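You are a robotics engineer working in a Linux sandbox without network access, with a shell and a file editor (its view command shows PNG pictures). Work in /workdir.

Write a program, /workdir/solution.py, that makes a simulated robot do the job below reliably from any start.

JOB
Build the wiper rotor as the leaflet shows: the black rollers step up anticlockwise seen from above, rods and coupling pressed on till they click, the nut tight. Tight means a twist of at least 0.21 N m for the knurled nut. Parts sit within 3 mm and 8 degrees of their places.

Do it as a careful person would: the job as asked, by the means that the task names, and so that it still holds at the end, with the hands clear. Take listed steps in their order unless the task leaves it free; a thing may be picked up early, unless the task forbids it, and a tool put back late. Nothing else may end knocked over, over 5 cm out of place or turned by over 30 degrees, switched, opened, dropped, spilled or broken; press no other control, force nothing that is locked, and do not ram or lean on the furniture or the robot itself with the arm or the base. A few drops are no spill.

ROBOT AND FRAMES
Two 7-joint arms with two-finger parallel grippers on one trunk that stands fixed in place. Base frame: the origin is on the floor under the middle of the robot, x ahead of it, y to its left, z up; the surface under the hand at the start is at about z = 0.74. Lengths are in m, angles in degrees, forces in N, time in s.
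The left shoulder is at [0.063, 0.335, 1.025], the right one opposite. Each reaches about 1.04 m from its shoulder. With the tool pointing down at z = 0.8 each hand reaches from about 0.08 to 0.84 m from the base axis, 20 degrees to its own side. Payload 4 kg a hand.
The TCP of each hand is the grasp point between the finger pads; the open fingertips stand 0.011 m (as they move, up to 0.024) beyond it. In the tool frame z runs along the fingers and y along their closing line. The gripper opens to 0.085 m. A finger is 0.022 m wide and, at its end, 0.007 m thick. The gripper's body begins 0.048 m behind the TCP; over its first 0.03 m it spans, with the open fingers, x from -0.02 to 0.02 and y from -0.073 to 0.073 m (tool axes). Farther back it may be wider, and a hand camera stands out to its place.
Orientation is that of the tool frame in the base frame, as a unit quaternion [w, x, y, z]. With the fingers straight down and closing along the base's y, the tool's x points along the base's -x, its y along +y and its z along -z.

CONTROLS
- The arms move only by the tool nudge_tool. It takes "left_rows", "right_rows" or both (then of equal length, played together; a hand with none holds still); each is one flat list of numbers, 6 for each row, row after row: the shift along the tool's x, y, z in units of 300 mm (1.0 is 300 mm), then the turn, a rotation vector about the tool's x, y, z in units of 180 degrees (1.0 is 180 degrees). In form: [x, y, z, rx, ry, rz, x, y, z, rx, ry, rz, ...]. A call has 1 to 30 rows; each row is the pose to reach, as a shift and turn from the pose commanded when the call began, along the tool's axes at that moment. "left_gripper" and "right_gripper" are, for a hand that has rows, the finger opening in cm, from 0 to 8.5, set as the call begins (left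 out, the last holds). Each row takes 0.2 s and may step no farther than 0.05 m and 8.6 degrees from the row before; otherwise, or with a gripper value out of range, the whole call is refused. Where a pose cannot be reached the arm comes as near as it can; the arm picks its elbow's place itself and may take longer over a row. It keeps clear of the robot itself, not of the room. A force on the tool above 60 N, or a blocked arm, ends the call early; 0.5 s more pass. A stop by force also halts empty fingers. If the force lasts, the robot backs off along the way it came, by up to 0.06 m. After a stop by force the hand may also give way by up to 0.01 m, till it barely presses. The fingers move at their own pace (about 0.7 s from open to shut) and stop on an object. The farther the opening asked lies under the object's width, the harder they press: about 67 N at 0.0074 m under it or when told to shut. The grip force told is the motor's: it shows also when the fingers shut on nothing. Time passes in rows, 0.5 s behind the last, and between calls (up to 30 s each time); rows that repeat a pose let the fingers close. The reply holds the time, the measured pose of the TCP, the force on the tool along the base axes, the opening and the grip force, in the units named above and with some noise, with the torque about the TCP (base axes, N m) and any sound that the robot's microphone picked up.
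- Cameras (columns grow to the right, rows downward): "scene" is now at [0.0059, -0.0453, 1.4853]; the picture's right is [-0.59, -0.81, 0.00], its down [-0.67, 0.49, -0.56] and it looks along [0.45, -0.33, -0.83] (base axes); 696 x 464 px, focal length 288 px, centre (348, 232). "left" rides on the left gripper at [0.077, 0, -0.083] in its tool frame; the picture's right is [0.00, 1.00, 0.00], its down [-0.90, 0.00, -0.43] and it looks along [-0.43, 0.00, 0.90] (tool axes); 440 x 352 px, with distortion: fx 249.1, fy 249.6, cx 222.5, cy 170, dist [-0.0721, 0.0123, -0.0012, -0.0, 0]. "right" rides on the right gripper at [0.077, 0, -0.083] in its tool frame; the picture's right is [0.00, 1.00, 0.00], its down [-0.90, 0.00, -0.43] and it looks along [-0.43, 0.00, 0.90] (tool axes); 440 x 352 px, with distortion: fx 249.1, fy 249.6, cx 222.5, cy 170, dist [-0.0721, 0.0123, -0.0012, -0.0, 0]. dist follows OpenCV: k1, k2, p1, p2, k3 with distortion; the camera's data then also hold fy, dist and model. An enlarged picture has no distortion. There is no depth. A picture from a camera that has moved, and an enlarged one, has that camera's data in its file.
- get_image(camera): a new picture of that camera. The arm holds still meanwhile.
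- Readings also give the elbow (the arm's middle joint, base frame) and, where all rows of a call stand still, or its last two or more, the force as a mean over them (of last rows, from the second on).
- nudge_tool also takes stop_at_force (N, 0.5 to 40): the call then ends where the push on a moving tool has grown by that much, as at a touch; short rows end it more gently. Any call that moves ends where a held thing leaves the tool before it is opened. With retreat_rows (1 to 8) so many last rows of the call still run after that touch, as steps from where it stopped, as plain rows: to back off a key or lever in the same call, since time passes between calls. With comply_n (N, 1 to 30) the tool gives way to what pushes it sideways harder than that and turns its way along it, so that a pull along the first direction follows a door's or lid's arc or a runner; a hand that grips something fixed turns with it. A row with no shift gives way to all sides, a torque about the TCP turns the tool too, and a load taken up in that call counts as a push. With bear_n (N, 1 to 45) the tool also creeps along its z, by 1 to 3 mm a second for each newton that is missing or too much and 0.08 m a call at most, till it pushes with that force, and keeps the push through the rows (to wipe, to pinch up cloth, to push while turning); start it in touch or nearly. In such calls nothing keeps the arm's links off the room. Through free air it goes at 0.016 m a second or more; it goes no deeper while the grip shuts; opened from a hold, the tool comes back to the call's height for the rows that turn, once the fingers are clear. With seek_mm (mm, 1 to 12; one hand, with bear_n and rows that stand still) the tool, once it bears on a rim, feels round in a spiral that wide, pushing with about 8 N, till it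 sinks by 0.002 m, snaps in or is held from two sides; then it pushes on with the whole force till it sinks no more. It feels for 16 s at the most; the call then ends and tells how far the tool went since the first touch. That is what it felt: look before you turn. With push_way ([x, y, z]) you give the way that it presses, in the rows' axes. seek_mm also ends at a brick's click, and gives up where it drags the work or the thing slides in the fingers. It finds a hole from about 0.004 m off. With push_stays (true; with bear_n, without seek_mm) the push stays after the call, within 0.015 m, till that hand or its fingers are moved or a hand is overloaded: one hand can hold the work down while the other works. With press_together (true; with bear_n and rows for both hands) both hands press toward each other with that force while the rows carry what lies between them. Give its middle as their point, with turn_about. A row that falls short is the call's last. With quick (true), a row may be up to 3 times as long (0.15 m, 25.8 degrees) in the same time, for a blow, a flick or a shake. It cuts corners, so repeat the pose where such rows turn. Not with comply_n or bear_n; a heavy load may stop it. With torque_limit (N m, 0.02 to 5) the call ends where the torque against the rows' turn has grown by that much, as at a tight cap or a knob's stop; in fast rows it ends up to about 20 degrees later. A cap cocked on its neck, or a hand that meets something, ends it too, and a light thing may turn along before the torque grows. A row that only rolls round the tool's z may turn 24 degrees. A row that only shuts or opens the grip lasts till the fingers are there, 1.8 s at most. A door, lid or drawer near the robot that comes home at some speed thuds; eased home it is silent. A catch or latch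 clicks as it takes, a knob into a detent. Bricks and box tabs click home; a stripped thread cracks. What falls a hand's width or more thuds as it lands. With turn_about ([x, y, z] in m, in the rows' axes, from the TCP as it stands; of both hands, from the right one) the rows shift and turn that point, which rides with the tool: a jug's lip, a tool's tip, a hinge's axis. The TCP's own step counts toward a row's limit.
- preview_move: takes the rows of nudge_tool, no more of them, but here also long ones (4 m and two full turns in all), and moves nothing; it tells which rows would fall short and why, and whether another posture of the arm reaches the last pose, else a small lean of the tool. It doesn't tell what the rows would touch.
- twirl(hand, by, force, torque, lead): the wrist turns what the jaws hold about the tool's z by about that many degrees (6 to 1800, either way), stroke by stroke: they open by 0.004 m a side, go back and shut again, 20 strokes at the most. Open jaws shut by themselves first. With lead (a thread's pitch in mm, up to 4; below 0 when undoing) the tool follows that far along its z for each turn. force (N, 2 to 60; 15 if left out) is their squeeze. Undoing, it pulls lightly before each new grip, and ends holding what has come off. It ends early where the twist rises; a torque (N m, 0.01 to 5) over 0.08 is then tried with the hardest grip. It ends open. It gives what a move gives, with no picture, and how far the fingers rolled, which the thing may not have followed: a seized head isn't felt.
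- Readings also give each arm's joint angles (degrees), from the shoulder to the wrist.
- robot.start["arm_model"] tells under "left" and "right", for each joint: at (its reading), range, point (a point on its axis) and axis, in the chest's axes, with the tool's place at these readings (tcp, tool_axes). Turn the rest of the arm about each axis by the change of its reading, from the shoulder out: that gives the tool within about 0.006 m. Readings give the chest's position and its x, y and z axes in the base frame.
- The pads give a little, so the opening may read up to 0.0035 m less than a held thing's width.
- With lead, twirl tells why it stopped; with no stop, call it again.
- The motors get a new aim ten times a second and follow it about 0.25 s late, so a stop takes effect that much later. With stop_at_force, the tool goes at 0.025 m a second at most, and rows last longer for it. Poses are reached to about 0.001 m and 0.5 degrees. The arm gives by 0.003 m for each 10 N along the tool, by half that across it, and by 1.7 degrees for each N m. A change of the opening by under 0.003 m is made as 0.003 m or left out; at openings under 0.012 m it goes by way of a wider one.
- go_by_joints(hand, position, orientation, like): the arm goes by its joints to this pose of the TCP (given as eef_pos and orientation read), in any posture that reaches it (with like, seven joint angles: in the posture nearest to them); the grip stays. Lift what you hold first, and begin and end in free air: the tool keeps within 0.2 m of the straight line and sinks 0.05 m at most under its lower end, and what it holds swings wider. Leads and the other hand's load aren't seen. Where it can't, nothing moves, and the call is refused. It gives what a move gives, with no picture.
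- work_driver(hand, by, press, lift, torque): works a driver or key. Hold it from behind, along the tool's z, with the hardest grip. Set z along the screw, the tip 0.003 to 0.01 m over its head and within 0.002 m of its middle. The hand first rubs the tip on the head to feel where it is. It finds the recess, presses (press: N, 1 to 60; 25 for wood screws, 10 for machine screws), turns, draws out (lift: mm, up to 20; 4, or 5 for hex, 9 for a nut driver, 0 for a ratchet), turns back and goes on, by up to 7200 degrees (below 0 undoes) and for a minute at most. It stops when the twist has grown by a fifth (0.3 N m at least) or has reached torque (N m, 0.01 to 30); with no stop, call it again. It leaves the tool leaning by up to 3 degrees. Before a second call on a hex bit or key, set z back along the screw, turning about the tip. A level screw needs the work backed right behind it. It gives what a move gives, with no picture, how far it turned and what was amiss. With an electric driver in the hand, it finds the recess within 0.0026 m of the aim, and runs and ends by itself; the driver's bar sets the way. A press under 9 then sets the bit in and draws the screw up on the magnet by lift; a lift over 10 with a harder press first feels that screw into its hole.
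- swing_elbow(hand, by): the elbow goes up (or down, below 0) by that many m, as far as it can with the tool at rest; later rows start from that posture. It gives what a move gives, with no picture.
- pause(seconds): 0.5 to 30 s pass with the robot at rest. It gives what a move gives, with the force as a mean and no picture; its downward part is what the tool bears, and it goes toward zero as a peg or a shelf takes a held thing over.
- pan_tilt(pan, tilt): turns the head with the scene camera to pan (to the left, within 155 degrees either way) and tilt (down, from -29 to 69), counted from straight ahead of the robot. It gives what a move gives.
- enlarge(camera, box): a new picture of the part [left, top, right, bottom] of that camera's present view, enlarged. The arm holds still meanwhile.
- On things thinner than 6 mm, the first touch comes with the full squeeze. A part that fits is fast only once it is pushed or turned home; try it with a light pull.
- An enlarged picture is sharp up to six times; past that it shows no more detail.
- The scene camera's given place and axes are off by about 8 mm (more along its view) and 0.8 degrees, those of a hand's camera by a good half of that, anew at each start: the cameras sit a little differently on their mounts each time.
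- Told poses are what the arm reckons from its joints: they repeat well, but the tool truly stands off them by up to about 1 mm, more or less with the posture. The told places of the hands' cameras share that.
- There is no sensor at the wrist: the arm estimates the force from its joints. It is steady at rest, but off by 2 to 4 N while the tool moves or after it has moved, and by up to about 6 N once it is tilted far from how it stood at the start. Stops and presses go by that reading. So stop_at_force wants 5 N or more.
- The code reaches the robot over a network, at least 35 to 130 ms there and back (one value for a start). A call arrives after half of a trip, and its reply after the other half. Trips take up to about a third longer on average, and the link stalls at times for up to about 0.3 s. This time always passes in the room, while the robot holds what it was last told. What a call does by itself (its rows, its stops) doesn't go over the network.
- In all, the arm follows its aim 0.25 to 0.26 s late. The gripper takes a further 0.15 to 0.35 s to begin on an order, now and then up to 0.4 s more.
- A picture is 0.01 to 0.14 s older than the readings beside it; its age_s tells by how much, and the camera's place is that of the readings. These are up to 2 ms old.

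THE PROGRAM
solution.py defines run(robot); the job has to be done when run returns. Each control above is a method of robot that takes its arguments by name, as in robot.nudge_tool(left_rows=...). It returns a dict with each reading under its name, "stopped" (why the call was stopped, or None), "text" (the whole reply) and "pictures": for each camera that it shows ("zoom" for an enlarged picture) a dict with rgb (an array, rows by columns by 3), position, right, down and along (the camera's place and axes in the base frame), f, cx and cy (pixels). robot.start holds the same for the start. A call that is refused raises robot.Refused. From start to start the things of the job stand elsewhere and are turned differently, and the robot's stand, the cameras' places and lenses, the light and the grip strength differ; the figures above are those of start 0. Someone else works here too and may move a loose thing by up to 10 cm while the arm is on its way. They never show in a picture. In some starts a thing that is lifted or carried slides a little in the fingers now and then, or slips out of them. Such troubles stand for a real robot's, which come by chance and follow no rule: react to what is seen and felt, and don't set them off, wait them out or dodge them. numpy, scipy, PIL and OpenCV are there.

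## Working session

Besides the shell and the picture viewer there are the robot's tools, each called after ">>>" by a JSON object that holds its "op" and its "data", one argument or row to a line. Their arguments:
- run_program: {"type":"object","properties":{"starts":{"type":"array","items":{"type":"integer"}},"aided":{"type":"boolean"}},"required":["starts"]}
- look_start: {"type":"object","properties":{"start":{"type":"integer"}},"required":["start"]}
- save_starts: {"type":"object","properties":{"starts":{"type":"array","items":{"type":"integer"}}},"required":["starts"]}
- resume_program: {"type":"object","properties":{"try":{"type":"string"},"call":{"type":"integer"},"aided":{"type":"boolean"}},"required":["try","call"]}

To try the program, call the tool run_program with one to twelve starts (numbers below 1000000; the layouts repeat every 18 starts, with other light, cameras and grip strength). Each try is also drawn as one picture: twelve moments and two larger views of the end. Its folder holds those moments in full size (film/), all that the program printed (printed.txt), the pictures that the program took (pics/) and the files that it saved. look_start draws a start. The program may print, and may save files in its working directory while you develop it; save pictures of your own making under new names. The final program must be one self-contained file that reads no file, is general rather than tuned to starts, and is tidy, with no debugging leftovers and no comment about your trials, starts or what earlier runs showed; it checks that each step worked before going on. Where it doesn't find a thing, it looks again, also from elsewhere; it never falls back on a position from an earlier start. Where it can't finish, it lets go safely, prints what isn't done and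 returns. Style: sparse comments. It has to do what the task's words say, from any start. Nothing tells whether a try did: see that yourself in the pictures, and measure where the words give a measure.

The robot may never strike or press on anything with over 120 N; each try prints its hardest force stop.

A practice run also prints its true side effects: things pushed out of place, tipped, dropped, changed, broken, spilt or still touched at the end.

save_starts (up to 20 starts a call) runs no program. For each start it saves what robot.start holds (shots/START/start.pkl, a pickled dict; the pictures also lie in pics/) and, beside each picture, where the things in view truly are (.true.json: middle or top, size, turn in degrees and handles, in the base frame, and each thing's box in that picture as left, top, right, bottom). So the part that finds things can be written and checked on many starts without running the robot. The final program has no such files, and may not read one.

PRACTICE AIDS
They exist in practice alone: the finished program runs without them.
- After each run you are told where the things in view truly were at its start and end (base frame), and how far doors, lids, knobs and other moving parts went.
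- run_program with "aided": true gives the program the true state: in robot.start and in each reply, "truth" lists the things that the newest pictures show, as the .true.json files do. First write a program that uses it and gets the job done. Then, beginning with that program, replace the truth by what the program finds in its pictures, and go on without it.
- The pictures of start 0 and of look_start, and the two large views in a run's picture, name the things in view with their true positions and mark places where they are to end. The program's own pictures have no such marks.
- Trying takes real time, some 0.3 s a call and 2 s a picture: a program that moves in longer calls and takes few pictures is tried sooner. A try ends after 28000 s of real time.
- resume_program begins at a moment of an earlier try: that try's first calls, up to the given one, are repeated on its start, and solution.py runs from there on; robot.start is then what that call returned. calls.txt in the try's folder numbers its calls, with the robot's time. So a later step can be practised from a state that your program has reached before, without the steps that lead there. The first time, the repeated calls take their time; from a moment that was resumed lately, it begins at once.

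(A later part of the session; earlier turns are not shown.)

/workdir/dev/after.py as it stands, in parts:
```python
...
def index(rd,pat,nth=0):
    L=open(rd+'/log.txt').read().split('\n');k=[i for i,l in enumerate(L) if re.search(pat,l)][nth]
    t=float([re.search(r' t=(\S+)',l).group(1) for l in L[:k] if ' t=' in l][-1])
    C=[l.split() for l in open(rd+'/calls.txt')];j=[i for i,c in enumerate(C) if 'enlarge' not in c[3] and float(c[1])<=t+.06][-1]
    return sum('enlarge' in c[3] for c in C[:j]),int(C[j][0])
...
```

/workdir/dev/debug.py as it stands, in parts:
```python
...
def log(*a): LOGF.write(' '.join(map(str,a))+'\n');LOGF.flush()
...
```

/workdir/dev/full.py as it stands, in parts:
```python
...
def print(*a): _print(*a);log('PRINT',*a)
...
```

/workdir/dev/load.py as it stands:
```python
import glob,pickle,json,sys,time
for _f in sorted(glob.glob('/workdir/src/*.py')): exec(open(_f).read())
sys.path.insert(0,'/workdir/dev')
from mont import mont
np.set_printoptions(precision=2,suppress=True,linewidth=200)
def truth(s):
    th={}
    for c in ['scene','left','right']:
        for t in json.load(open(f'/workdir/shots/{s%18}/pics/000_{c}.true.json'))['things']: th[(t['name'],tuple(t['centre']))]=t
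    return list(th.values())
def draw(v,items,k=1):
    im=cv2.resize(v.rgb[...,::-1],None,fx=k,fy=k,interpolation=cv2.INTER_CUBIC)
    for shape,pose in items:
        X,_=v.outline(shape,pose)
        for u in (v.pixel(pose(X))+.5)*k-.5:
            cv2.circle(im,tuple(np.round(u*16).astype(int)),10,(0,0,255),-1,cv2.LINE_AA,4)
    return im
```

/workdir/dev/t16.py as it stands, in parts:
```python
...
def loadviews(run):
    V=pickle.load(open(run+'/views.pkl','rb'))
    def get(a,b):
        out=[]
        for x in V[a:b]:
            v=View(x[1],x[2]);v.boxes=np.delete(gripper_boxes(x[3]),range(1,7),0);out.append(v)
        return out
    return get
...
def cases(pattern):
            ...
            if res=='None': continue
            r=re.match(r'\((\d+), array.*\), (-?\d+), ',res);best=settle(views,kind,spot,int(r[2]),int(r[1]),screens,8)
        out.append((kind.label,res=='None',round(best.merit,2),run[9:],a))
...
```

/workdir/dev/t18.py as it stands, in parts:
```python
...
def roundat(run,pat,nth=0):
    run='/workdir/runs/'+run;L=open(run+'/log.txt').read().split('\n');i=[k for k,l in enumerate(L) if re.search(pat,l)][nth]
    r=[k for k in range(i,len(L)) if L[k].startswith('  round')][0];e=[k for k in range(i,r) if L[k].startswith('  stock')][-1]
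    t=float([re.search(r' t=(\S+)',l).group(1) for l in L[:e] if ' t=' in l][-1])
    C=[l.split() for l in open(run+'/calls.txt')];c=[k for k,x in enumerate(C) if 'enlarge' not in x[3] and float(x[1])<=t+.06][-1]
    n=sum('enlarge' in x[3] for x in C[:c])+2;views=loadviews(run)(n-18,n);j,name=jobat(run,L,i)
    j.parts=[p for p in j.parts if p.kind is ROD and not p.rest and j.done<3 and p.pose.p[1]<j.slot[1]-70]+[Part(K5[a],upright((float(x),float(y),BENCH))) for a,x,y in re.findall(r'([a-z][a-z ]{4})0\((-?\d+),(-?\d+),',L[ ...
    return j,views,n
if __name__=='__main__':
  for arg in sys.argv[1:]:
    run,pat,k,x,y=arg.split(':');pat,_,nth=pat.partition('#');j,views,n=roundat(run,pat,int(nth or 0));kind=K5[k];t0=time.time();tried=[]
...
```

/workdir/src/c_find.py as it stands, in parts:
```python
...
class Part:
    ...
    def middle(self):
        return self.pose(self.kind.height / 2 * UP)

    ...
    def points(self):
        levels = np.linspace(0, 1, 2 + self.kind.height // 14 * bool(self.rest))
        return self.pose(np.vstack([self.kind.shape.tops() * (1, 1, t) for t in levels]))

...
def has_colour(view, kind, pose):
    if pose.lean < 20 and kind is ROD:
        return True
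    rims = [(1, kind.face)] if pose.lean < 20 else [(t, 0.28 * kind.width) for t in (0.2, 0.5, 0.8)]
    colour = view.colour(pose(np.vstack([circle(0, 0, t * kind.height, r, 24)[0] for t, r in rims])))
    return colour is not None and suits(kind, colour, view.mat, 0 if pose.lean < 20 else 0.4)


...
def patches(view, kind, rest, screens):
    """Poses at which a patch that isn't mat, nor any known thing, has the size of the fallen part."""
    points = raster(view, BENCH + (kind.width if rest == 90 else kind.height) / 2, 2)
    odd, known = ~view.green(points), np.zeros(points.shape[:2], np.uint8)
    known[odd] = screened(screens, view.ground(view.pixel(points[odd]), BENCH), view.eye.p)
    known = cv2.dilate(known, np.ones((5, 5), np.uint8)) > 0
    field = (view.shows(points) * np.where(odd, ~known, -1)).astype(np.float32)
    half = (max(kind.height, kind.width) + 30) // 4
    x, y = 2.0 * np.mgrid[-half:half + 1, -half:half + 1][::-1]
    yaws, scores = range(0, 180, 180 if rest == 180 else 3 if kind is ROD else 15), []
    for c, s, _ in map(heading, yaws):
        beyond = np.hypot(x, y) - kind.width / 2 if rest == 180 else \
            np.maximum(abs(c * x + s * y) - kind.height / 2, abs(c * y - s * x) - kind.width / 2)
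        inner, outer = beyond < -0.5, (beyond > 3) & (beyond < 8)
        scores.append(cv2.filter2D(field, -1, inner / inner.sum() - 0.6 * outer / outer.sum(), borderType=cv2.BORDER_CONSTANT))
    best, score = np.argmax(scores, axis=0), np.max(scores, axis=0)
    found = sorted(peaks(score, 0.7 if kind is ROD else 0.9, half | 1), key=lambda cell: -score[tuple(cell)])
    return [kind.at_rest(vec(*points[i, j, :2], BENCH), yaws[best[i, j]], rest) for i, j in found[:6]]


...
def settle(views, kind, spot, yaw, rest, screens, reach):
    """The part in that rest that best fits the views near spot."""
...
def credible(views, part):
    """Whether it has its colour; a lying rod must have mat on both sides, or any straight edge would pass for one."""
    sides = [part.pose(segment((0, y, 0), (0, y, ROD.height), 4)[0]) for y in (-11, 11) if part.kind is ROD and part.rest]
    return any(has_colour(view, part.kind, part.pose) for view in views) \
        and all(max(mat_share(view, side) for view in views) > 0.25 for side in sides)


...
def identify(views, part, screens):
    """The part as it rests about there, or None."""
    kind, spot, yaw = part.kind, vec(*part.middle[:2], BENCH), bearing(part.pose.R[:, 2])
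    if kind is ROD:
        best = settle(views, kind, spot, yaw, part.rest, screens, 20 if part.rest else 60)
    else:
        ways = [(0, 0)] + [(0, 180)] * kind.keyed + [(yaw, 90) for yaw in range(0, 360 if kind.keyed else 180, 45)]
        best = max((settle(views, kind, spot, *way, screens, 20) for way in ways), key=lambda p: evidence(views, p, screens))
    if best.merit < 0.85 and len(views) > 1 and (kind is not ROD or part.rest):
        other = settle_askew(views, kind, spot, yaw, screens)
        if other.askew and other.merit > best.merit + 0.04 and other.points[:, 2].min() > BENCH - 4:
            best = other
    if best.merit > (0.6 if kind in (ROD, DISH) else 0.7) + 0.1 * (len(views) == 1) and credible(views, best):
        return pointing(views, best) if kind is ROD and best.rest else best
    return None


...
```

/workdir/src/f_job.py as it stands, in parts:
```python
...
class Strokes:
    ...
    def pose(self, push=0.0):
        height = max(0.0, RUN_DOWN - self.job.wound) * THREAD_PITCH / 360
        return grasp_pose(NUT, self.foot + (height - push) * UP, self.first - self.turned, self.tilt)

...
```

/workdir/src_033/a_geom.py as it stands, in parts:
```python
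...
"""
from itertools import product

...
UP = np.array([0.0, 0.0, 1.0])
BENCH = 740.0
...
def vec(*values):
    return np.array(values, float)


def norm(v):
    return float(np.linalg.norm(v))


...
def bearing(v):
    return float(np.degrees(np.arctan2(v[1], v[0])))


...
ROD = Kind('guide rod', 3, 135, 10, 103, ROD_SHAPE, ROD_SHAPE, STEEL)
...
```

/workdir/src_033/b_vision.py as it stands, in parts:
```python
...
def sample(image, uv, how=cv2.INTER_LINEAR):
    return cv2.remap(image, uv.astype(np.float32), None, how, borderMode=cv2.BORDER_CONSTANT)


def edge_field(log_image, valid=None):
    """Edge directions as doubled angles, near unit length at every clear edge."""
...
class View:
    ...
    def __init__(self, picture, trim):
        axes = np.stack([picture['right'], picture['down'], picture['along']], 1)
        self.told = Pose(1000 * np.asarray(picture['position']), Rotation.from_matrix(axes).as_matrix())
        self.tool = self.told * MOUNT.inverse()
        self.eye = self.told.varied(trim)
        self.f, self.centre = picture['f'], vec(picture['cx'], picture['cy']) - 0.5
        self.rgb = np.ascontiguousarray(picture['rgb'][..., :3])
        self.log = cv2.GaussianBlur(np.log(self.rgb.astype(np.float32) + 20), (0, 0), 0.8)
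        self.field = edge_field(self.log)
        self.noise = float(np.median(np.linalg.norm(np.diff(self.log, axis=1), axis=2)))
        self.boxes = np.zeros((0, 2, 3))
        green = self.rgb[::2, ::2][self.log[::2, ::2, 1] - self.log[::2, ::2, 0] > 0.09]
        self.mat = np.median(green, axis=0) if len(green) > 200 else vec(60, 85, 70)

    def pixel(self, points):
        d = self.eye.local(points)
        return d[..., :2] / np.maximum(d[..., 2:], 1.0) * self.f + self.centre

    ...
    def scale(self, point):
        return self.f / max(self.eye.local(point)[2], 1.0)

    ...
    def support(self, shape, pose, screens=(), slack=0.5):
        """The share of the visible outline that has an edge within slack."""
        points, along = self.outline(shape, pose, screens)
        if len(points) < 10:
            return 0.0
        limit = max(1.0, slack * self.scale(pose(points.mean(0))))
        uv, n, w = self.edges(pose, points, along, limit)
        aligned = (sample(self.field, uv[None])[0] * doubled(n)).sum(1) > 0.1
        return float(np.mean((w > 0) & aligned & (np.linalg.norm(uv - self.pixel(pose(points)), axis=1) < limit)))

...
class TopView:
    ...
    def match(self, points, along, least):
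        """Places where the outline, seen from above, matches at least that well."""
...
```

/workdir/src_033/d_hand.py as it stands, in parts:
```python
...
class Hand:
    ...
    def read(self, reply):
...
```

View /tmp/m.png

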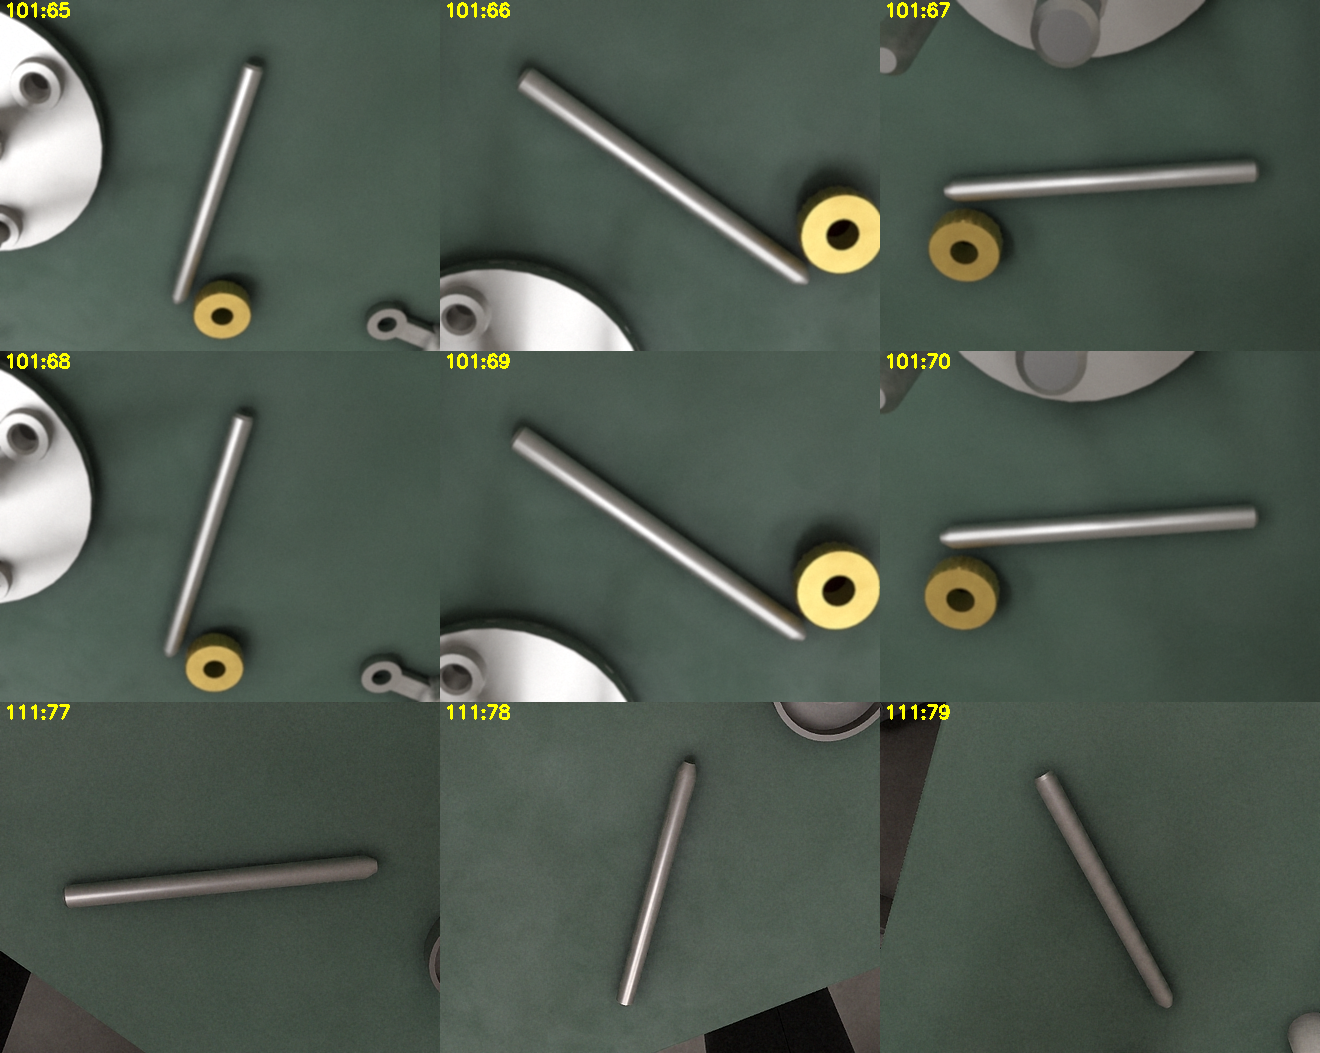

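View /tmp/m2.png

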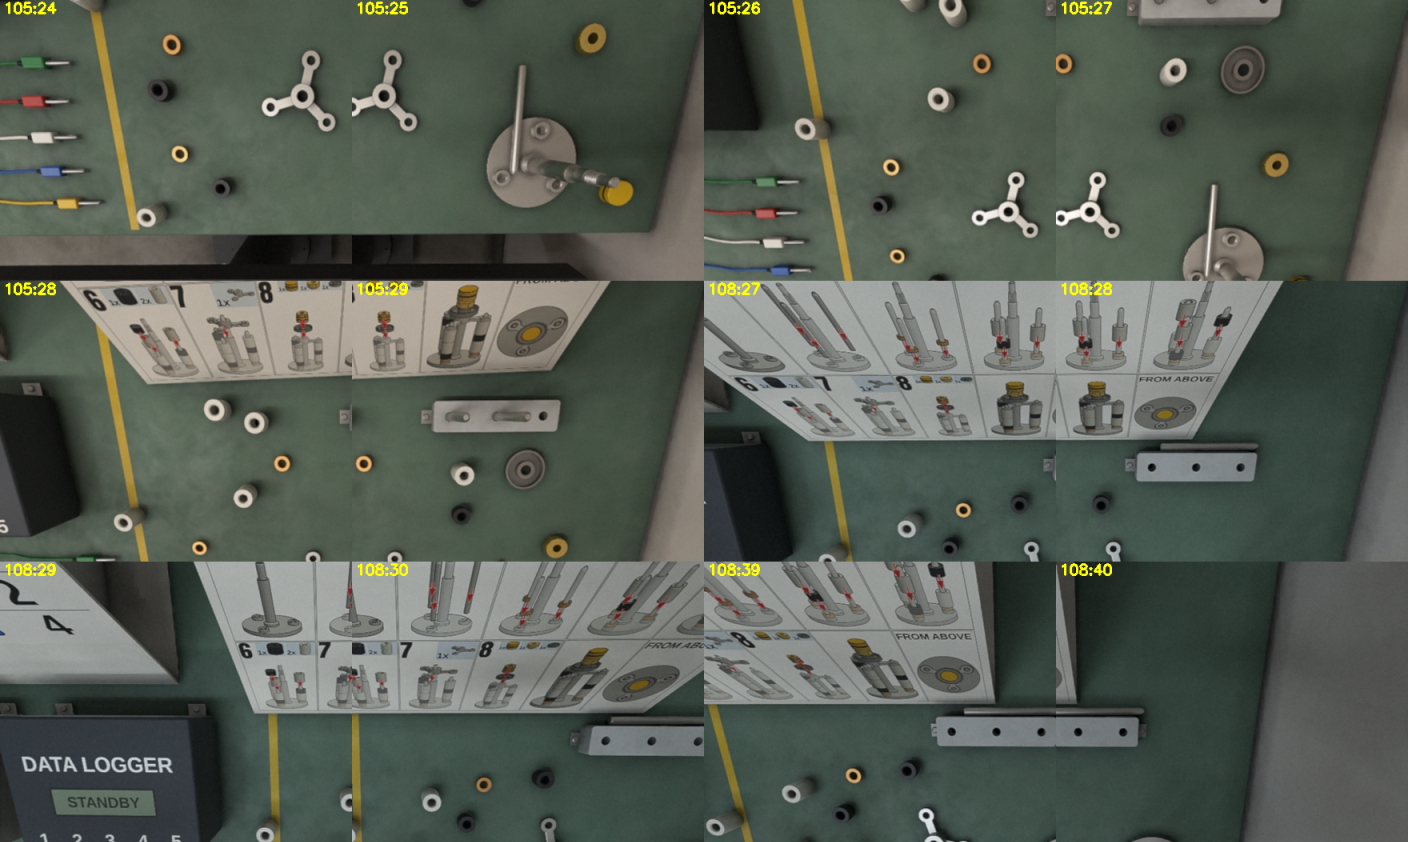

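```bash
cd /workdir && cat dev/slips.py | head -20; for d in runs/0{18,20,21,25}_start*; do awk -v d=${d:5} '/^== /{name=$0; sub(/ cpu.*/,"",name)} /^play<grip<pick/{match($0,/t=[0-9.]+/); t0=substr($0,RSTART+2,RLENGTH-2)} /left the tool|has left the fingers/{ if(name!=last){match($0,/t=[0-9.]+ \[[^]]*\]/); print d, name, "t0",t0, substr($0,RSTART,RLENGTH)}; last=name}' $d/log.txt; done | cut -c1-130
```

```text
import glob,re,sys,numpy as np
for f in sorted(glob.glob('/workdir/runs/0*/log.txt')):
    if f[14:17]<(sys.argv[1] if len(sys.argv)>1 else '014'): continue
    t0=None;name='';n=0
    for l in open(f):
        if l.startswith('=='): name=l[3:].split(' cpu')[0]
        m=re.match(r'(\S+) t=([\d.]+) \[([^\]]*)\] F \[[^\]]*\] w ([\d.]+) g (\d+)',l)
        if not m: continue
        t=float(m[2]);p=np.array(m[3].split(),float)
        if re.search(r'grip<(take|pick)',m[1]) and int(m[5])>5: t0,path,last,prev,n=t,0,p,(0,0),n+1;w=m[4];continue
        if t0 is not None:
            path+=np.linalg.norm(p-last);last=p
            if 'left the tool' in l: print(f[14:26],'pick',n,name[:30],m[1][:24],'t %.1f..%.1f path %.0f..%.0f z %.0f'%(prev[0],t-t0,prev[1],path,p[2]-740),'w',w,'thud'*('thud' in l));t0=None
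            else: prev=(t-t0,path)
018_start4 == thrust ring on rod B t0  t=203.8 [711.  -47.1 817.6]
018_start4 == black roller in layer 1 of rod A t0  t=305.6 [ 617.2 -113.5  975.8]
018_start4 == white roller in layer 3 of rod A t0  t=516.8 [710.1  -7.1 832.7]
018_start7 == coupling t0  t=912.4 [ 418.3 -232.2  822.7]
020_start1 == thrust ring on rod C t0  t=252.8 [ 774.3 -157.   859.5]
020_start13 == guide rod A t0  t=68.7 [ 725.1 -285.9  911. ]
020_start4 == thrust ring on rod A t0  t=171.0 [423.6 -87.1 817. ]
020_start4 == thrust ring on rod C t0  t=339.8 [452.4 -85.  822.6]
020_start5 == guide rod B t0  t=91.3 [ 624.5 -245.8  912.5]
020_start7 == white roller in layer 2 of rod A t0  t=360.9 [500.3 -57.7 982.5]
021_start1 == thrust ring on rod A t0  t=166.2 [ 558.6 -173.3  824.6]
021_start1 == white roller in layer 1 of rod B t0  t=411.6 [614.7 -64.4 969.4]
021_start1 == coupling t0  t=1261.0 [ 439.6 -198.6  821.5]
021_start13 == thrust ring on rod C t0  t=234.8 [ 441.2 -217.8  977.2]
021_start17 == guide rod C t0  t=133.7 [ 725.4 -353.   912.5]
021_start20 == white roller in layer 1 of rod B t0  t=279.0 [547.4  66.6 827.4]
021_start25 == guide rod A t0  t=74.1 [583.3 -85.6 971. ]
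021_start5 == thrust ring on rod B t0  t=194.5 [ 302.5 -117.8  814.9]
021_start5 == white roller in layer 1 of rod C t0  t=401.8 [436.5   4.  907.3]
021_start5 == knurled nut t0  t=757.4 [ 238.4 -289.4  832.9]
025_start1 == white roller in layer 2 of rod C t0 440.2 t=448.8 [530.9 -45.4 836.2]
025_start13 == thrust ring on rod B t0 223.2 t=234.3 [ 475.3 -142.3  882.7]
025_start20 == guide rod B t0 89.8 t=91.1 [ 676.6 -245.4  911.4]
025_start20 == distributor dish t0 593.2 t=595.7 [ 559.4 -223.5  852.1]
025_start20 == knurled nut t0 724.6 t=725.9 [ 506.5 -319.4  793. ]
025_start24 == thrust ring on rod C t0 213.3 t=216.8 [713.4  64.1 972.1]
025_start24 == white roller in layer 1 of rod B t0 399.1 t=400.4 [663.6  54.8 803.6]
025_start25 == thrust ring on rod A t0 162.7 t=165.4 [652.  -19.4 865.7]
025_start25 == thrust ring on rod B t0 291.9 t=301.2 [554.9 -50.4 970.3]
025_start27 == white roller in layer 2 of rod A t0 356.7 t=359.2 [576.8  72.9 832.2]
```

```bash
cd /workdir && grep -nE "TRUTH \('guide|examine guide|identified|turn |shift|landing|grip<pick|let_go|PRINT" runs/034_start111/log.txt | sed 's/array//g; s/  */ /g' | cut -c1-160 | sed -n '12,60p'
```

```text
146: examine guide rod 0 [ 554.3 -236. 807.5] 0.60 views 65 68 -> None
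153: examine guide rod 90 [421.3 272.3 744.9] 0.57 views 68 71 -> None
163: examine guide rod 90 [469. 342.4 745. ] 0.49 views 71 74 -> None
169: identified 0.87 askew False
170: examine guide rod 90 [ 608.4 -266.2 745.1] 1.00 views 74 77 -> (90, ([ 608.1, -266.1, 745.4]), 157, 90)
171: turn inf None
172: shift guide rod (([ 595.2, -260.5, 764.4]), ([ 0., 0., -100.]), ([-39.7, -91.8, 0. ]), 9.0)
176:play<grip<pick t=416.2 [ 595.5 -260.4 763.9] F [-1.1 -1.1 0.7] w 9.5 g 40 
178: landing 90 (([392.1, -26.6, 764.2]), ([ 0., 0., -100.]))
183:play<grip<let_go t=438.6 [391.8 -26.2 764. ] F [-3.7 -0.6 -0.4] w 23.4 g 0 
189: identified 0.82 askew False
190: examine guide rod 90 [381.9 -16.7 745. ] 1.00 views 77 80 -> (90, ([381.2, -19.2, 743.5]), -40, 90)
191: turn 5.5 (([420.2, -51.5, 762.4]), ([-59. , 48.8, -64.3]))
195:play<grip<pick t=480.6 [420.1 -52.3 763.9] F [-2.5 -2.8 3.7] w 0.0 g 33 
196:play<grip<pick t=482.6 [420. -52.4 764. ] F [-1.2 -0.7 -0.8] w 24.1 g 0 
220: identified 0.78 askew False
221: examine guide rod 90 [461.2 -22.7 745.1] 1.00 views 101 104 -> (90, ([463.5, -26.5, 744.8]), -41, 90)
225: examine guide rod 0 [ 554.3 -236. 807.5] 0.60 views 104 107 -> None
234: examine guide rod 90 [474. 341.3 744.9] 0.55 views 107 110 -> None
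238: examine guide rod 90 [471.6 441.8 745. ] 0.48 views 110 111 -> None
240:PRINT guide rod B the fingers did not get hold of the guide rod
245: identified 0.82 askew False
246: examine guide rod 90 [463.5 -26.5 744.8] 1.00 views 111 114 -> (90, ([464. , -26.7, 744.5]), -40, 90)
247: turn inf None
248: shift guide rod (([464. , -26.7, 763.7]), ([ 0., 0., -100.]), ([-64.8, -76.2, 0. ]), 9.0)
252:play<grip<pick t=698.9 [464.2 -26.6 764.3] F [-2.4 0.3 3. ] w 10.1 g 40 
254: landing 90 (([350. , 101.9, 764.8]), ([ 0., 0., -100.]))
259:play<grip<let_go t=710.9 [349.7 102.7 765. ] F [-1.3 0.3 1.1] w 23.4 g 0 
265: identified 0.84 askew False
266: examine guide rod 90 [349.6 102.5 745. ] 1.00 views 114 117 -> (90, ([348.1, 98.6, 743.9]), -20, 90)
267: turn 5.1 (([395.8, 81.6, 762.8]), ([-72.2, 25.7, -64.3]))
271:play<grip<pick t=750.9 [396.3 80.7 763.9] F [-2. -1.3 3.2] w 9.5 g 40 
307:play<grip<let_go t=790.1 [ 424.4 -260.3 862.3] F [-2.6 1.6 1.6] w 19.9 g 0 
336: examine guide rod 0 [ 554.3 -236. 807.5] 0.60 views 143 146 -> None
344: examine guide rod 90 [471.1 274.3 745.3] 0.59 views 146 149 -> None
353: examine guide rod 90 [474.3 340.7 744.9] 0.46 views 149 152 -> None
377: identified 0.94 askew False
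380:PRINT guide rod C no guide rod is to be had
401: examine guide rod 0 [ 554.3 -236. 807.5] 0.60 views 191 194 -> None
410: examine guide rod 90 [474.9 341.8 744.9] 0.46 views 194 197 -> None
414: examine guide rod 90 [472.7 439.6 745.2] 0.46 views 197 198 -> None
419: identified 0.98 askew False
422:PRINT guide rod C no guide rod is to be had
423:PRINT LOST guide rod C
424:PRINT The rotor is built.
```

```bash
cd /workdir && cat > /tmp/a.py <<'E'
exec(open('/workdir/dev/t16.py').read().split("if __name__")[0])
ims=[]
for run,a,mid,yaw in (('034_start101',68,(491.3,-296,745),169),('034_start111',77,(381.9,-16.7,745),-40)):
    views=loadviews('runs/'+run)(a,a+3)
    p=settle(views,ROD,vec(*mid[:2],BENCH),yaw,90,[],20);print(p.middle,p.merit,[v.support(ROD.body,p.pose,slack=.7) for v in views])
    for v in views:
        im=draw(v,[(ROD.body,p.pose)],3);u=(v.pixel(p.pose(100*UP))*3).astype(int)
        im=cv2.copyMakeBorder(im,300,300,300,300,0);ims.append(im[u[1]+300-176:u[1]+300+176,u[0]+300-220:u[0]+300+220])
        axis=p.pose.R[:,2];side=np.cross(axis,v.eye.p-p.middle);side/=norm(side)
        al,ac=np.meshgrid(np.arange(-40,40,1.),np.arange(-11,11.1,1.));pts=p.middle+al[...,None]*axis+ac[...,None]*side
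        L=sample(v.log,v.pixel(pts)).mean(1);print((L.mean(1)*100-400).round().astype(int));print(((L[:,0]-L[:,1])*100).round().astype(int))
cv2.imwrite('/tmp/m.png',np.vstack([np.hstack(ims[i:i+3]) for i in range(0,len(ims),3)]))
E
python /tmp/a.py
```

```text
[ 490.86 -298.63  743.07] 0.6081908831908832 [0.1111111111111111, 0.875, 0.8384615384615385]
[ 51  49  46  42  36  28  24  40  66  81  93 118 144 150 134 100  67  48  42  45  48  51  55]
[-14 -13 -13 -13 -13 -12 -11  -6   0   3   3   2   1   1   0   0  -4  -9 -13 -14 -14 -14 -15]
[ 54  52  48  43  33  19  -1  -6  36  59  76  88 105 136 157 148 109  71  54  53  55  58  59]
[-13 -12 -12 -12 -12 -11 -11 -11  -7  -2   2   3   3   1   1   0   0  -3 -10 -13 -14 -14 -14]
[ 46  44  41  38  35  33  51  77  88 101 130 147 137 107  73  48  30  19  26  34  40  45  49]
[-15 -15 -15 -15 -15 -13  -5   1   3   3   2   1   1   0  -2  -7 -12 -14 -15 -15 -16 -16 -16]
[381.21 -19.2  743.51] 0.8265317662264228 [0.9541984732824428, 0.6285714285714286, 0.8968253968253969]
[ 40  37  31  23  10  -8   5  29  46  65  80  95 102  88  76  65  41  30  33  37  39  40  43]
[-11 -11 -10 -10 -10  -9  -8  -4   1   5   6   6   6   6   7   5  -3 -10 -11 -11 -11 -12 -11]
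[ 54  51  47  40  34  32  49  71  85 114 145 134 110  87  73  52  39  42  45  48  51  54  57]
[-9 -9 -9 -8 -8 -7 -1  4  5  5  4  5  6  6  5 -1 -7 -8 -8 -8 -9 -9 -9]
[34 29 23 15  6 -3  9 41 61 76 84 86 85 81 74 62 35 12 16 21 25 29 31]
[-11 -11 -10 -10 -10  -9  -6  -1   3   6   7   8   8   7   6   4  -2  -9 -10 -11 -11 -11 -11]
```

View /tmp/m.png

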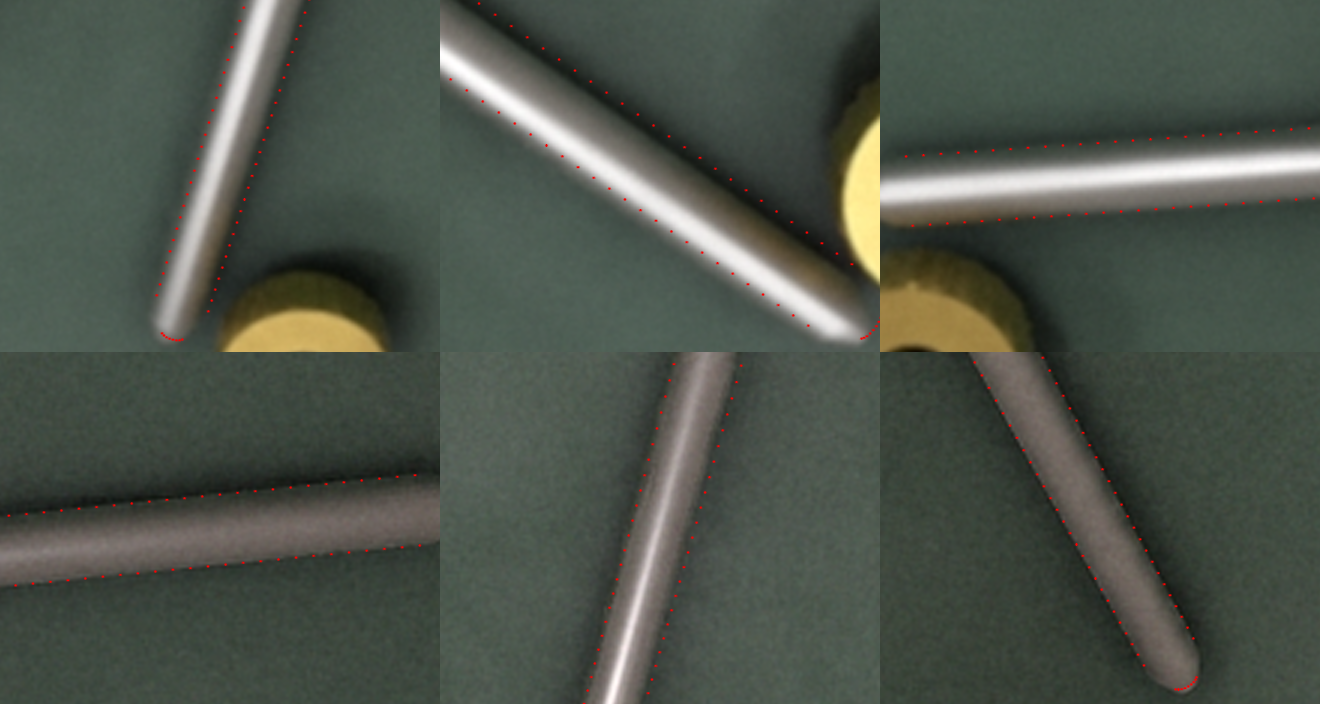

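```bash
cd /workdir && python - <<'E'
p='src/b_vision.py';s=open(p).read()
old=s[s.index("        self.log = cv2.GaussianBlur(np.log(self.rgb"):s.index("        self.boxes = np.zeros")]
s=s.replace(old,"        self.develop(cv2.GaussianBlur(np.log(self.rgb.astype(np.float32) + 20), (0, 0), 0.8))\n")
s=s.replace('''    def pixel(self, points):''','''    def develop(self, log):
        self.log, self.field = log, edge_field(log)
        self.noise = float(np.median(np.linalg.norm(np.diff(log, axis=1), axis=2)))
        return self

    def hues(self):
        """The view with only the edges between mat and not mat; shiny steel shows no sharp edge in its lightness."""
        red = cv2.GaussianBlur(self.log[..., 0] - self.log[..., 1], (0, 0), 1)
        return copy(self).develop(np.dstack([2 * np.minimum(red, 0.05)] * 3))

    def pixel(self, points):''')
open(p,'w').write(s)
p='src/a_geom.py';s=open(p).read()
s=s.replace("from itertools import product","from copy import copy\nfrom itertools import product")
open(p,'w').write(s)
E
cat > /tmp/a.py <<'E'
exec(open('/workdir/dev/t16.py').read().split("if __name__")[0])
for run,a,views,part,j,res in cases(sys.argv[1]):
    if part.kind is not ROD or not part.rest: continue
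    L=open('/workdir/runs/'+run+'/log.txt').read();m=re.match(r'\((\d+), array.*\), (-?\d+), ',res)
    screens=j.screens()+[p.screen for p in j.parts];spot=vec(*part.middle[:2],BENCH);hv=[v.hues() for v in views]
    if m: yaws=[int(m[2])]
    else:
        g=[q for v in views for q in patches(v,ROD,90,screens) if norm((Part(ROD,q).middle-spot)[:2])<25]
        if not g: continue
        yaws=[bearing(g[0].R[:,2])]
    p=settle(views,ROD,spot,yaws[0],90,screens,20);h=settle(hv,ROD,spot,yaws[0],90,screens,20)
    print(run,a,res[:4],part.middle.round(),'plain %.2f'%p.merit,p.middle-part.middle,'hue %.2f'%h.merit,h.middle-part.middle,credible(views,h),flush=True)
E
(python /tmp/a.py '034*' > /tmp/o1.txt 2>&1 & python /tmp/a.py '0[23][56023]_*' > /tmp/o2.txt 2>&1; wait); cat /tmp/o1.txt /tmp/o2.txt
```

```text
034_start101 65 (90, [ 492. -296.  745.] plain 0.65 [-0.36 -2.99 -2.  ] hue 0.72 [ 0.16 -1.93  0.3 ] True
034_start101 68 None [ 491. -299.  745.] plain 0.59 [0.18 1.32 0.01] hue 0.77 [0.26 1.2  0.41] True
034_start101 92 (90, [ 491. -296.  745.] plain 0.81 [-0.37 -3.35 -2.  ] hue 0.71 [ 0.5  -2.1   0.23] True
034_start101 95 None [ 491. -299.  745.] plain 0.58 [ 2.26  1.13 -0.04] hue 0.75 [0.7  1.32 0.26] True
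034_start105 48 None [375. 222. 745.] plain 0.40 [-0.46  0.22 -0.3 ] hue 0.29 [ 5.18  0.34 -0.61] True
034_start105 51 None [420. 222. 745.] plain 0.44 [-0.55  0.45  0.88] hue 0.28 [ 4.64 -0.04 -0.19] True
034_start105 86 None [422. 398. 745.] plain 0.38 [13.72 -4.49  0.09] hue 0.29 [ 3.78 15.23 -0.14] True
034_start105 112 None [415. 221. 745.] plain 0.45 [ 4.31  2.14 -0.  ] hue 0.28 [ 9.35  1.73 -0.66] True
034_start106 33 (90, [745. -72. 745.] plain 0.66 [-0.92  4.32 -0.1 ] hue 0.78 [-0.87  4.34  0.51] True
034_start106 44 (90, [744. -67. 745.] plain 0.75 [ 0.35 -0.61 -2.09] hue 0.79 [-0.11 -0.15  0.57] True
034_start106 47 (90, [ 705. -286.  745.] plain 0.66 [-4.32 -1.02 -0.35] hue 0.63 [-4.41 -0.98 -0.18] True
034_start107 66 (90, [ 637. -269.  745.] plain 0.87 [-0.59 -1.57 -3.45] hue 0.62 [-0.69  0.19 -0.42] True
034_start107 69 (90, [ 637. -270.  745.] plain 0.88 [-0.2   0.14 -3.55] hue 0.63 [-0.15  1.75 -0.47] True
034_start107 93 (90, [ 637. -268.  745.] plain 0.82 [-0.99  0.05 -0.78] hue 0.62 [-1.13  0.04 -0.82] True
034_start107 96 (90, [ 636. -268.  745.] plain 0.82 [ 0.21 -0.12 -0.35] hue 0.63 [ 0.16 -0.23 -0.39] True
034_start107 99 (90, [656. -94. 745.] plain 0.71 [ 4.59 -0.62 -0.82] hue 0.78 [ 4.12 -0.49 -0.67] True
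034_start108 47 None [372. 237. 745.] plain 0.46 [ 1.61 13.27 -0.11] hue 0.29 [ 1.03 12.14  0.33] True
034_start111 33 (90, [ 607. -268.  745.] plain 0.91 [-3.38  0.59 -0.11] hue 0.72 [-1.67 -0.11  0.25] True
034_start111 62 (90, [ 610. -264.  745.] plain 0.86 [-2.   -2.29  0.07] hue 0.70 [-2.18 -2.2   0.39] True
034_start111 68 None [421. 272. 745.] plain 0.56 [ 7.07 -1.74 -0.38] hue 0.41 [ 7.   -1.66 -1.13] True
034_start111 71 None [469. 342. 745.] plain 0.49 [  6.62 -15.07   0.31] hue 0.26 [ 6.34 -2.8  -1.14] True
034_start111 74 (90, [ 608. -266.  745.] plain 0.86 [-0.33  0.12  0.45] hue 0.71 [-0.35  0.21  0.84] True
034_start111 77 (90, [382. -17. 745.] plain 0.83 [-0.69 -2.5  -1.49] hue 0.69 [-0.52 -2.41 -0.71] True
034_start111 101 (90, [461. -23. 745.] plain 0.83 [ 2.52 -4.25 -0.61] hue 0.69 [ 2.39 -3.84 -0.08] True
034_start111 107 None [474. 341. 745.] plain 0.48 [  1.86 -14.13   0.09] hue 0.26 [ 2.44 16.02 -0.06] True
034_start111 111 (90, [464. -26. 745.] plain 0.82 [ 0.44 -0.23 -0.58] hue 0.72 [ 0.86 -0.38  0.76] True
034_start111 114 (90, [350. 102. 745.] plain 0.84 [-1.46 -3.9  -1.09] hue 0.76 [-1.63 -3.28  0.65] True
034_start111 146 None [471. 274. 745.] plain 0.47 [ 1.68 -3.59 -0.22] hue 0.34 [ 1.36 -3.92 -0.58] True
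034_start111 149 None [474. 341. 745.] plain 0.48 [  1.1  -13.62  -0.02] hue 0.26 [ 1.13 -1.66 -1.15] True
034_start111 194 None [475. 342. 745.] plain 0.47 [  0.47 -14.53  -0.25] hue 0.29 [ 0.17 -6.67 -1.5 ] True
Traceback (most recent call last):
  File "/tmp/a.py", line 2, in <module>
    for run,a,views,part,j,res in cases(sys.argv[1]):
                                  ~~~~~^^^^^^^^^^^^^
  File "<string>", line 24, in cases
  File "<string>", line 14, in jobat
FileNotFoundError: [Errno 2] No such file or directory: '/workdir/runs/020_start1/states.pkl'
```

```bash
cd /workdir && python - <<'E'
p='src/b_vision.py';s=open(p).read()
s=s.replace('''    def develop(self, log):
        self.log, self.field = log, edge_field(log)
''','''    def develop(self, log, softness=1.0):
        self.log, self.field, self.softness = log, edge_field(log), softness
''')
s=s.replace("np.dstack([2 * np.minimum(red, 0.05)] * 3))","np.dstack([2 * np.minimum(red, 0.05)] * 3), 1.8)")
s=s.replace("limit = max(1.0, slack * self.scale(pose(points.mean(0))))","limit = max(1.0, slack * self.softness * self.scale(pose(points.mean(0))))")
open(p,'w').write(s)
p='src/c_find.py';s=open(p).read()
s=s.replace('''        best = settle(views, kind, spot, yaw, part.rest, screens, 20 if part.rest else 60)
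''','''        best = settle([view.hues() if part.rest else view for view in views], kind, spot, yaw, part.rest, screens, 20 if part.rest else 60)
''')
open(p,'w').write(s)
E
sed -i 's/p=settle(views,ROD,spot,yaws\[0\],90,screens,20);//; s/,.plain %.2f.%p.merit,p.middle-part.middle//' /tmp/a.py
(python /tmp/a.py '034*' > /tmp/o1.txt 2>&1 & python /tmp/a.py '0[23][56]_*' > /tmp/o2.txt 2>&1; wait); cat /tmp/o1.txt /tmp/o2.txt | awk '{print $1,$2,$3,$(NF-5),$(NF-4),$(NF-3),$(NF-2),$(NF-1),$NF}' | grep -o -E '^[^ ]+ [0-9]+ [^ ]+|0\.[0-9][0-9] \[' | paste - - | awk '{printf "%s:%s %s %s; ", substr($1,10),$2,$3,$4}'; echo; cat /tmp/o1.txt /tmp/o2.txt | grep -o -E '(\(90,|None).*hue [0-9.]+' | awk '{print $1,$NF}' | sort | awk '{a[$1]=a[$1]" "$2} END{for(k in a) print k,a[k]}'
```

```text
101:65 (90, 0.92; 101:68 None 0.92; 101:92 (90, 0.91; 101:95 None 0.92; 105:48 None 0.41; 105:51 None 0.34; 105:86 None 0.37; 105:112 None 0.33; 106:33 (90, 0.91; 106:44 (90, 0.90; 106:47 (90, 0.78; 107:66 (90, 0.75; 107:69 (90, 0.78; 107:93 (90, 0.79; 107:96 (90, 0.82; 107:99 (90, 0.86; 108:47 None 0.37; 111:33 (90, 0.89; 111:62 (90, 0.82; 111:68 None 0.49; 111:71 None 0.38; 111:74 (90, 0.82; 111:77 (90, 0.90; 111:101 (90, 0.92; 111:107 None 0.39; 111:111 (90, 0.91; 111:114 (90, 0.89; 111:146 None 0.47; 111:149 None 0.40; 111:194 None 026_start12; :[ 026_start12 81; :[ 026_start12 122; :[ 026_start12 153; :[ 026_start12 159; :[ 026_start12 186; :[ 026_start14 33; :[ 026_start14 46; :[ 026_start14 70; :[ 026_start14 73; :[ 026_start14 76; :[ 026_start2 37; :[ 026_start2 44; :[ 026_start2 47; :[ 026_start6 41; :[ 026_start6 65; :[ 026_start6 68; :[ 026_start6 134; :[ 026_start6 137; :[ 026_start6 182; :[ 026_start6 185; :[ 026_start9 37; :[ 026_start9 44; :[ 026_start9 47; :[ 026_start9 71; :[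 026_start9 74; :[ 026_start9 77; :[  ; 
None  0.33 0.33 0.34 0.34 0.34 0.36 0.37 0.37 0.37 0.38 0.38 0.39 0.40 0.40 0.41 0.43 0.47 0.47 0.49 0.92 0.92
(90,  0.37 0.38 0.38 0.38 0.39 0.75 0.75 0.78 0.78 0.79 0.82 0.82 0.82 0.82 0.83 0.83 0.84 0.84 0.85 0.85 0.86 0.87 0.87 0.88 0.88 0.89 0.89 0.89 0.90 0.90 0.90 0.91 0.91 0.91 0.92 0.92
```

```bash
cd /workdir && cat > /tmp/b.py <<'E'
exec(open('/workdir/dev/t18.py').read().split("if __name__=='__main__':\n  for arg")[0])
import inspect
for run,pat,nth,xy in (('034_start105','^DROP',0,(395,-335)),('034_start111','^DROP',1,(506,-243)),('026_start12','^DROP',0,None)):
    j,views,n=roundat(run,pat,nth);screens=j.screens()+[p.screen for p in j.parts];print(run,n,j.rotor.p)
    _p=peaks
    peaks=lambda s,least,apart:_p(s,.4,apart)
    for k,v in enumerate(views):
        for q in patches(v,ROD,90,screens):
            m=Part(ROD,q).middle
            if norm(m-j.rotor.p)<130:
                r=settle([v],ROD,vec(*m[:2],BENCH),bearing(q.R[:,2]),90,screens,5)
                print(' ',k,m.round(),round(bearing(q.R[:,2])),has_colour(v,ROD,q),'%.2f'%r.merit,credible([v],r))
    peaks=_p
E
python /tmp/b.py
```

```text
034_start105 42 [ 337.14 -349.34  740.13]
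  9 [ 402. -333.  745.] 6 True 0.61 True
  12 [ 229. -303.  745.] 90 True 0.54 False
  13 [ 229. -330.  745.] 93 True 0.47 False
  14 [ 393. -323.  745.] 177 True 0.83 True
034_start111 59 [ 484.02 -266.47  740.61]
  3 [ 608. -264.  745.] 156 True 0.74 True
  5 [ 609. -266.  745.] 156 True 0.52 True
  7 [ 612. -266.  745.] 156 True 0.63 True
  9 [ 610. -264.  745.] 156 True 0.78 True
  14 [ 604. -261.  745.] 156 True 0.60 True
  16 [ 606. -265.  745.] 156 True 0.48 True
026_start12 52 [ 551.33 -141.19  739.8 ]
  3 [ 605. -228.  745.] 126 True 0.96 True
  4 [ 579. -211.  745.] 0 True 0.08 False
  14 [ 607. -220.  745.] 123 True 0.88 False
  14 [ 545. -198.  745.] 168 True 0.20 False
```

```bash
cd /workdir && sed -i 's/peaks(score, 0.7 if kind is ROD else 0.9, half | 1)/peaks(score, 0.45 if kind is ROD else 0.9, half | 1)/' src/c_find.py
F='^(==|PRINT|DROP|TRUTH|  (examine|identified|turn|shift|drag|landing|lined|\[[0-9]+\] fit (see_held|pinpoint)))|snap|grip<pick'
echo "### 110"; sed -n '/^== top spider/,$p' runs/034_start110/log.txt | grep -E "$F" | sed 's/array//g; s/  */ /g' | cut -c1-150 | head -16
echo "### 104"; sed -n '/^== thrust ring on rod B/,/^== black/p' runs/034_start104/log.txt | grep -E "$F" | grep -v "examine [^t]" | sed 's/array//g; s/  */ /g' | cut -c1-150 | head -24;  sed -n '/^== coupling/,$p' runs/034_start104/log.txt | grep -E "$F" | sed 's/array//g; s/  */ /g' | cut -c1-150 | head -30
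```

```text
### 110
== top spider cpu 253
 [93] fit pinpoint [ 392. -135. 740.8] y 28.1 d [ 0.7 -0.2 0.8] [ 0. -0. 0.] sup 0.91
play<grip<pick t=1108.0 [ 392.1 -134.7 774.1] F [ 0.7 -1.1 0.6] w 29.6 g 40 
DROP top spider [543. -98.4 987.7] rel rotor [-20.3 12.8 247.3]
PRINT top spider the move was cut short
TRUTH ('top spider', 513, -165, 750) {'size': [0.098, 0.088, 0.02], 'yaw': -167.0, 'tilt': 180, 'foot_top_z': [0.74, 0.76]}
 [97] fit pinpoint [ 510.8 -156.1 740.2] y 43.1 d [ 0.1 -0.2 0.2] [ 0. -0. -0.6] sup 0.37
PRINT top spider the top spider is not where it was
 [98] fit pinpoint [ 510.7 -156.2 739.9] y 42.8 d [-0.1 -0.1 -0.1] [-0. -0. -0.9] sup 0.39
PRINT top spider the top spider is not where it was
 [99] fit pinpoint [ 511.4 -156.3 740. ] y 42.5 d [-0.2 -0.3 -0. ] [-0. -0. -1.1] sup 0.40
PRINT top spider the top spider is not where it was
 [100] fit pinpoint [ 511.5 -156. 739.9] y 43.2 d [ 0. -0.1 -0.1] [-0. 0. -0.5] sup 0.41
PRINT top spider the top spider is not where it was
 [101] fit pinpoint [ 510.5 -156. 740.1] y 43.3 d [0.3 0.2 0.1] [ 0. 0. -0.4] sup 0.35
PRINT top spider the top spider is not where it was
### 104
== thrust ring on rod B cpu 16
 [26] fit pinpoint [ 539. -123. 740.8] y -0.0 d [0.3 0.1 0.8] [-0. 0. -0.] sup 1.00
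play<grip<pick t=213.5 [ 539.1 -123.1 765.2] F [-0.7 -0.7 2.1] w 21.5 g 55 
DROP thrust ring [392.5 -64.3 969.4] rel rotor [-12.4 2.1 229.4]
PRINT thrust ring on rod B the move was cut short
TRUTH ('thrust ring', 423, -75, 756) {'size': [0.022, 0.022, 0.009], 'yaw': -92.0, 'tilt': 0, 'foot_top_z': [0.752, 0.761]}
 identified 0.98 askew True
 examine thrust ring 0 [431.6 -72.9 758. ] 0.19 views 54 57 -> (0, ([423.8, -73.9, 756.2]), -131, 1)
 [33] fit pinpoint [496.5 129.7 740.8] y -0.0 d [0.2 0.4 0.8] [-0. 0. -0.] sup 0.97
play<grip<pick t=331.9 [497.2 130.1 764.6] F [ 0.8 -2.1 -0.6] w 21.8 g 54 
 [35] fit see_held [358.8 -49.5 945.5] y -166.4 d [-0. 0.2 0.2] [-0.1 -0.4 -0. ] sup 1.00 1.00 1.00
 lined [140. 50.7] foot [ -0.5 0.4 123.4] grip [-0.6 0.1 23.6]
TRUTH ('thrust ring', 356, -52, 765) {'size': [0.022, 0.022, 0.009], 'yaw': 99.0, 'tilt': 0, 'foot_top_z': [0.76, 0.769]}
== thrust ring on rod C cpu 59
 identified 0.99 askew True
 examine thrust ring 0 [423.8 -73.9 756.2] 1.00 views 61 64 -> (0, ([423.7, -73.8, 756. ]), -121, 0)
 turn inf None
 shift thrust ring None
 drag (([432.7, -75.4, 785.3]), ([458.7, -60.4, 785.3]), ([-69.6, 12.3, -70.7]), ([-17.4, -98.5, 0. ]))
 examine thrust ring 0 [441.9 -63.3 756. ] 1.00 views 64 67 -> None
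TRUTH ('thrust ring', 378, -47, 763) {'size': [0.022, 0.022, 0.009], 'yaw': 52.0, 'tilt': 90, 'foot_top_z': [0.749, 0.776]}
 identified 0.96 askew True
 examine thrust ring 0 [380. -46.6 758. ] 0.27 views 85 88 -> (90, ([379.3, -45.9, 761.5]), -38, 90)
 identified 0.96 askew True
== coupling cpu 527
 [148] fit pinpoint [ 262.9 -156.2 740.1] y -0.0 d [-0. -0.2 0.1] [ 0. -0. -0.] sup 0.98
play<grip<pick t=1868.8 [ 265.5 -155. 768.9] F [ 1.3 -0.7 0.8] w 33.7 g 53 
DROP coupling [ 265.1 -154.7 983.4] rel rotor [-161.2 55.3 242.8]
PRINT coupling the move was cut short
 examine coupling 0 [382.3 -33.4 758. ] 0.14 views 338 341 -> None
 examine coupling 0 [383.6 -33. 758. ] 0.14 views 359 362 -> None
PRINT coupling no coupling is to be had
 examine coupling 0 [383.6 -32.9 758. ] 0.15 views 380 383 -> None
PRINT coupling no coupling is to be had
PRINT LOST coupling
PRINT The rotor is built.
```

```bash
cd /workdir; cat dev/mm.sh; timeout 570 dev/mm.sh 9 '4 drop2 drop13' 2>&1 | tail -20 | cut -c1-200
```

```text
#!/bin/bash
# mm.sh "start [faults]" ... : runs the mock two at a time
export OMP_NUM_THREADS=1 OPENBLAS_NUM_THREADS=1; cd /workdir
printf '%s\n' "$@" | xargs -P2 -I{} bash -c 'python dev/mock.py {} 2>&1 | cut -c1-170 | uniq -c | tail -${N:-12}'
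      1 MOCK drop black roller 203.1415622568776
      1 DROP black roller [  9. -78. 229.]
      1 MOCK drop distributor dish 213.970764423466
      1 DROP distributor dish [-64. 141. 236.]
      1 MOCK drop knurled nut 212.40069751502688
      1 DROP knurled nut [-87. -19. 242.]
      1 The rotor is built.
      1 MOCK end 4 on 17 / 19 t 1197 jumps 234 calls 587 pics 282 real 366
      1 DROP white roller [-62. 117. 221.]
      1 MOCK drop white roller 197.86705175833413
      1 DROP white roller [ -6. -19. 247.]
      1 MOCK touch white roller [584. -99. 805.] t 819
      2 white roller in layer 3 of rod B no white roller is to be had
      1 LOST white roller in layer 3 of rod B
      1 MOCK drop distributor dish 214.03778456596774
      1 DROP distributor dish [-143.   21.  235.]
      1 MOCK drop knurled nut 161.7080433804316
      1 DROP knurled nut [-42. 211. 243.]
      1 The rotor is built.
      1 MOCK end 9 on 16 / 19 t 1286 jumps 264 calls 590 pics 335 real 557
```

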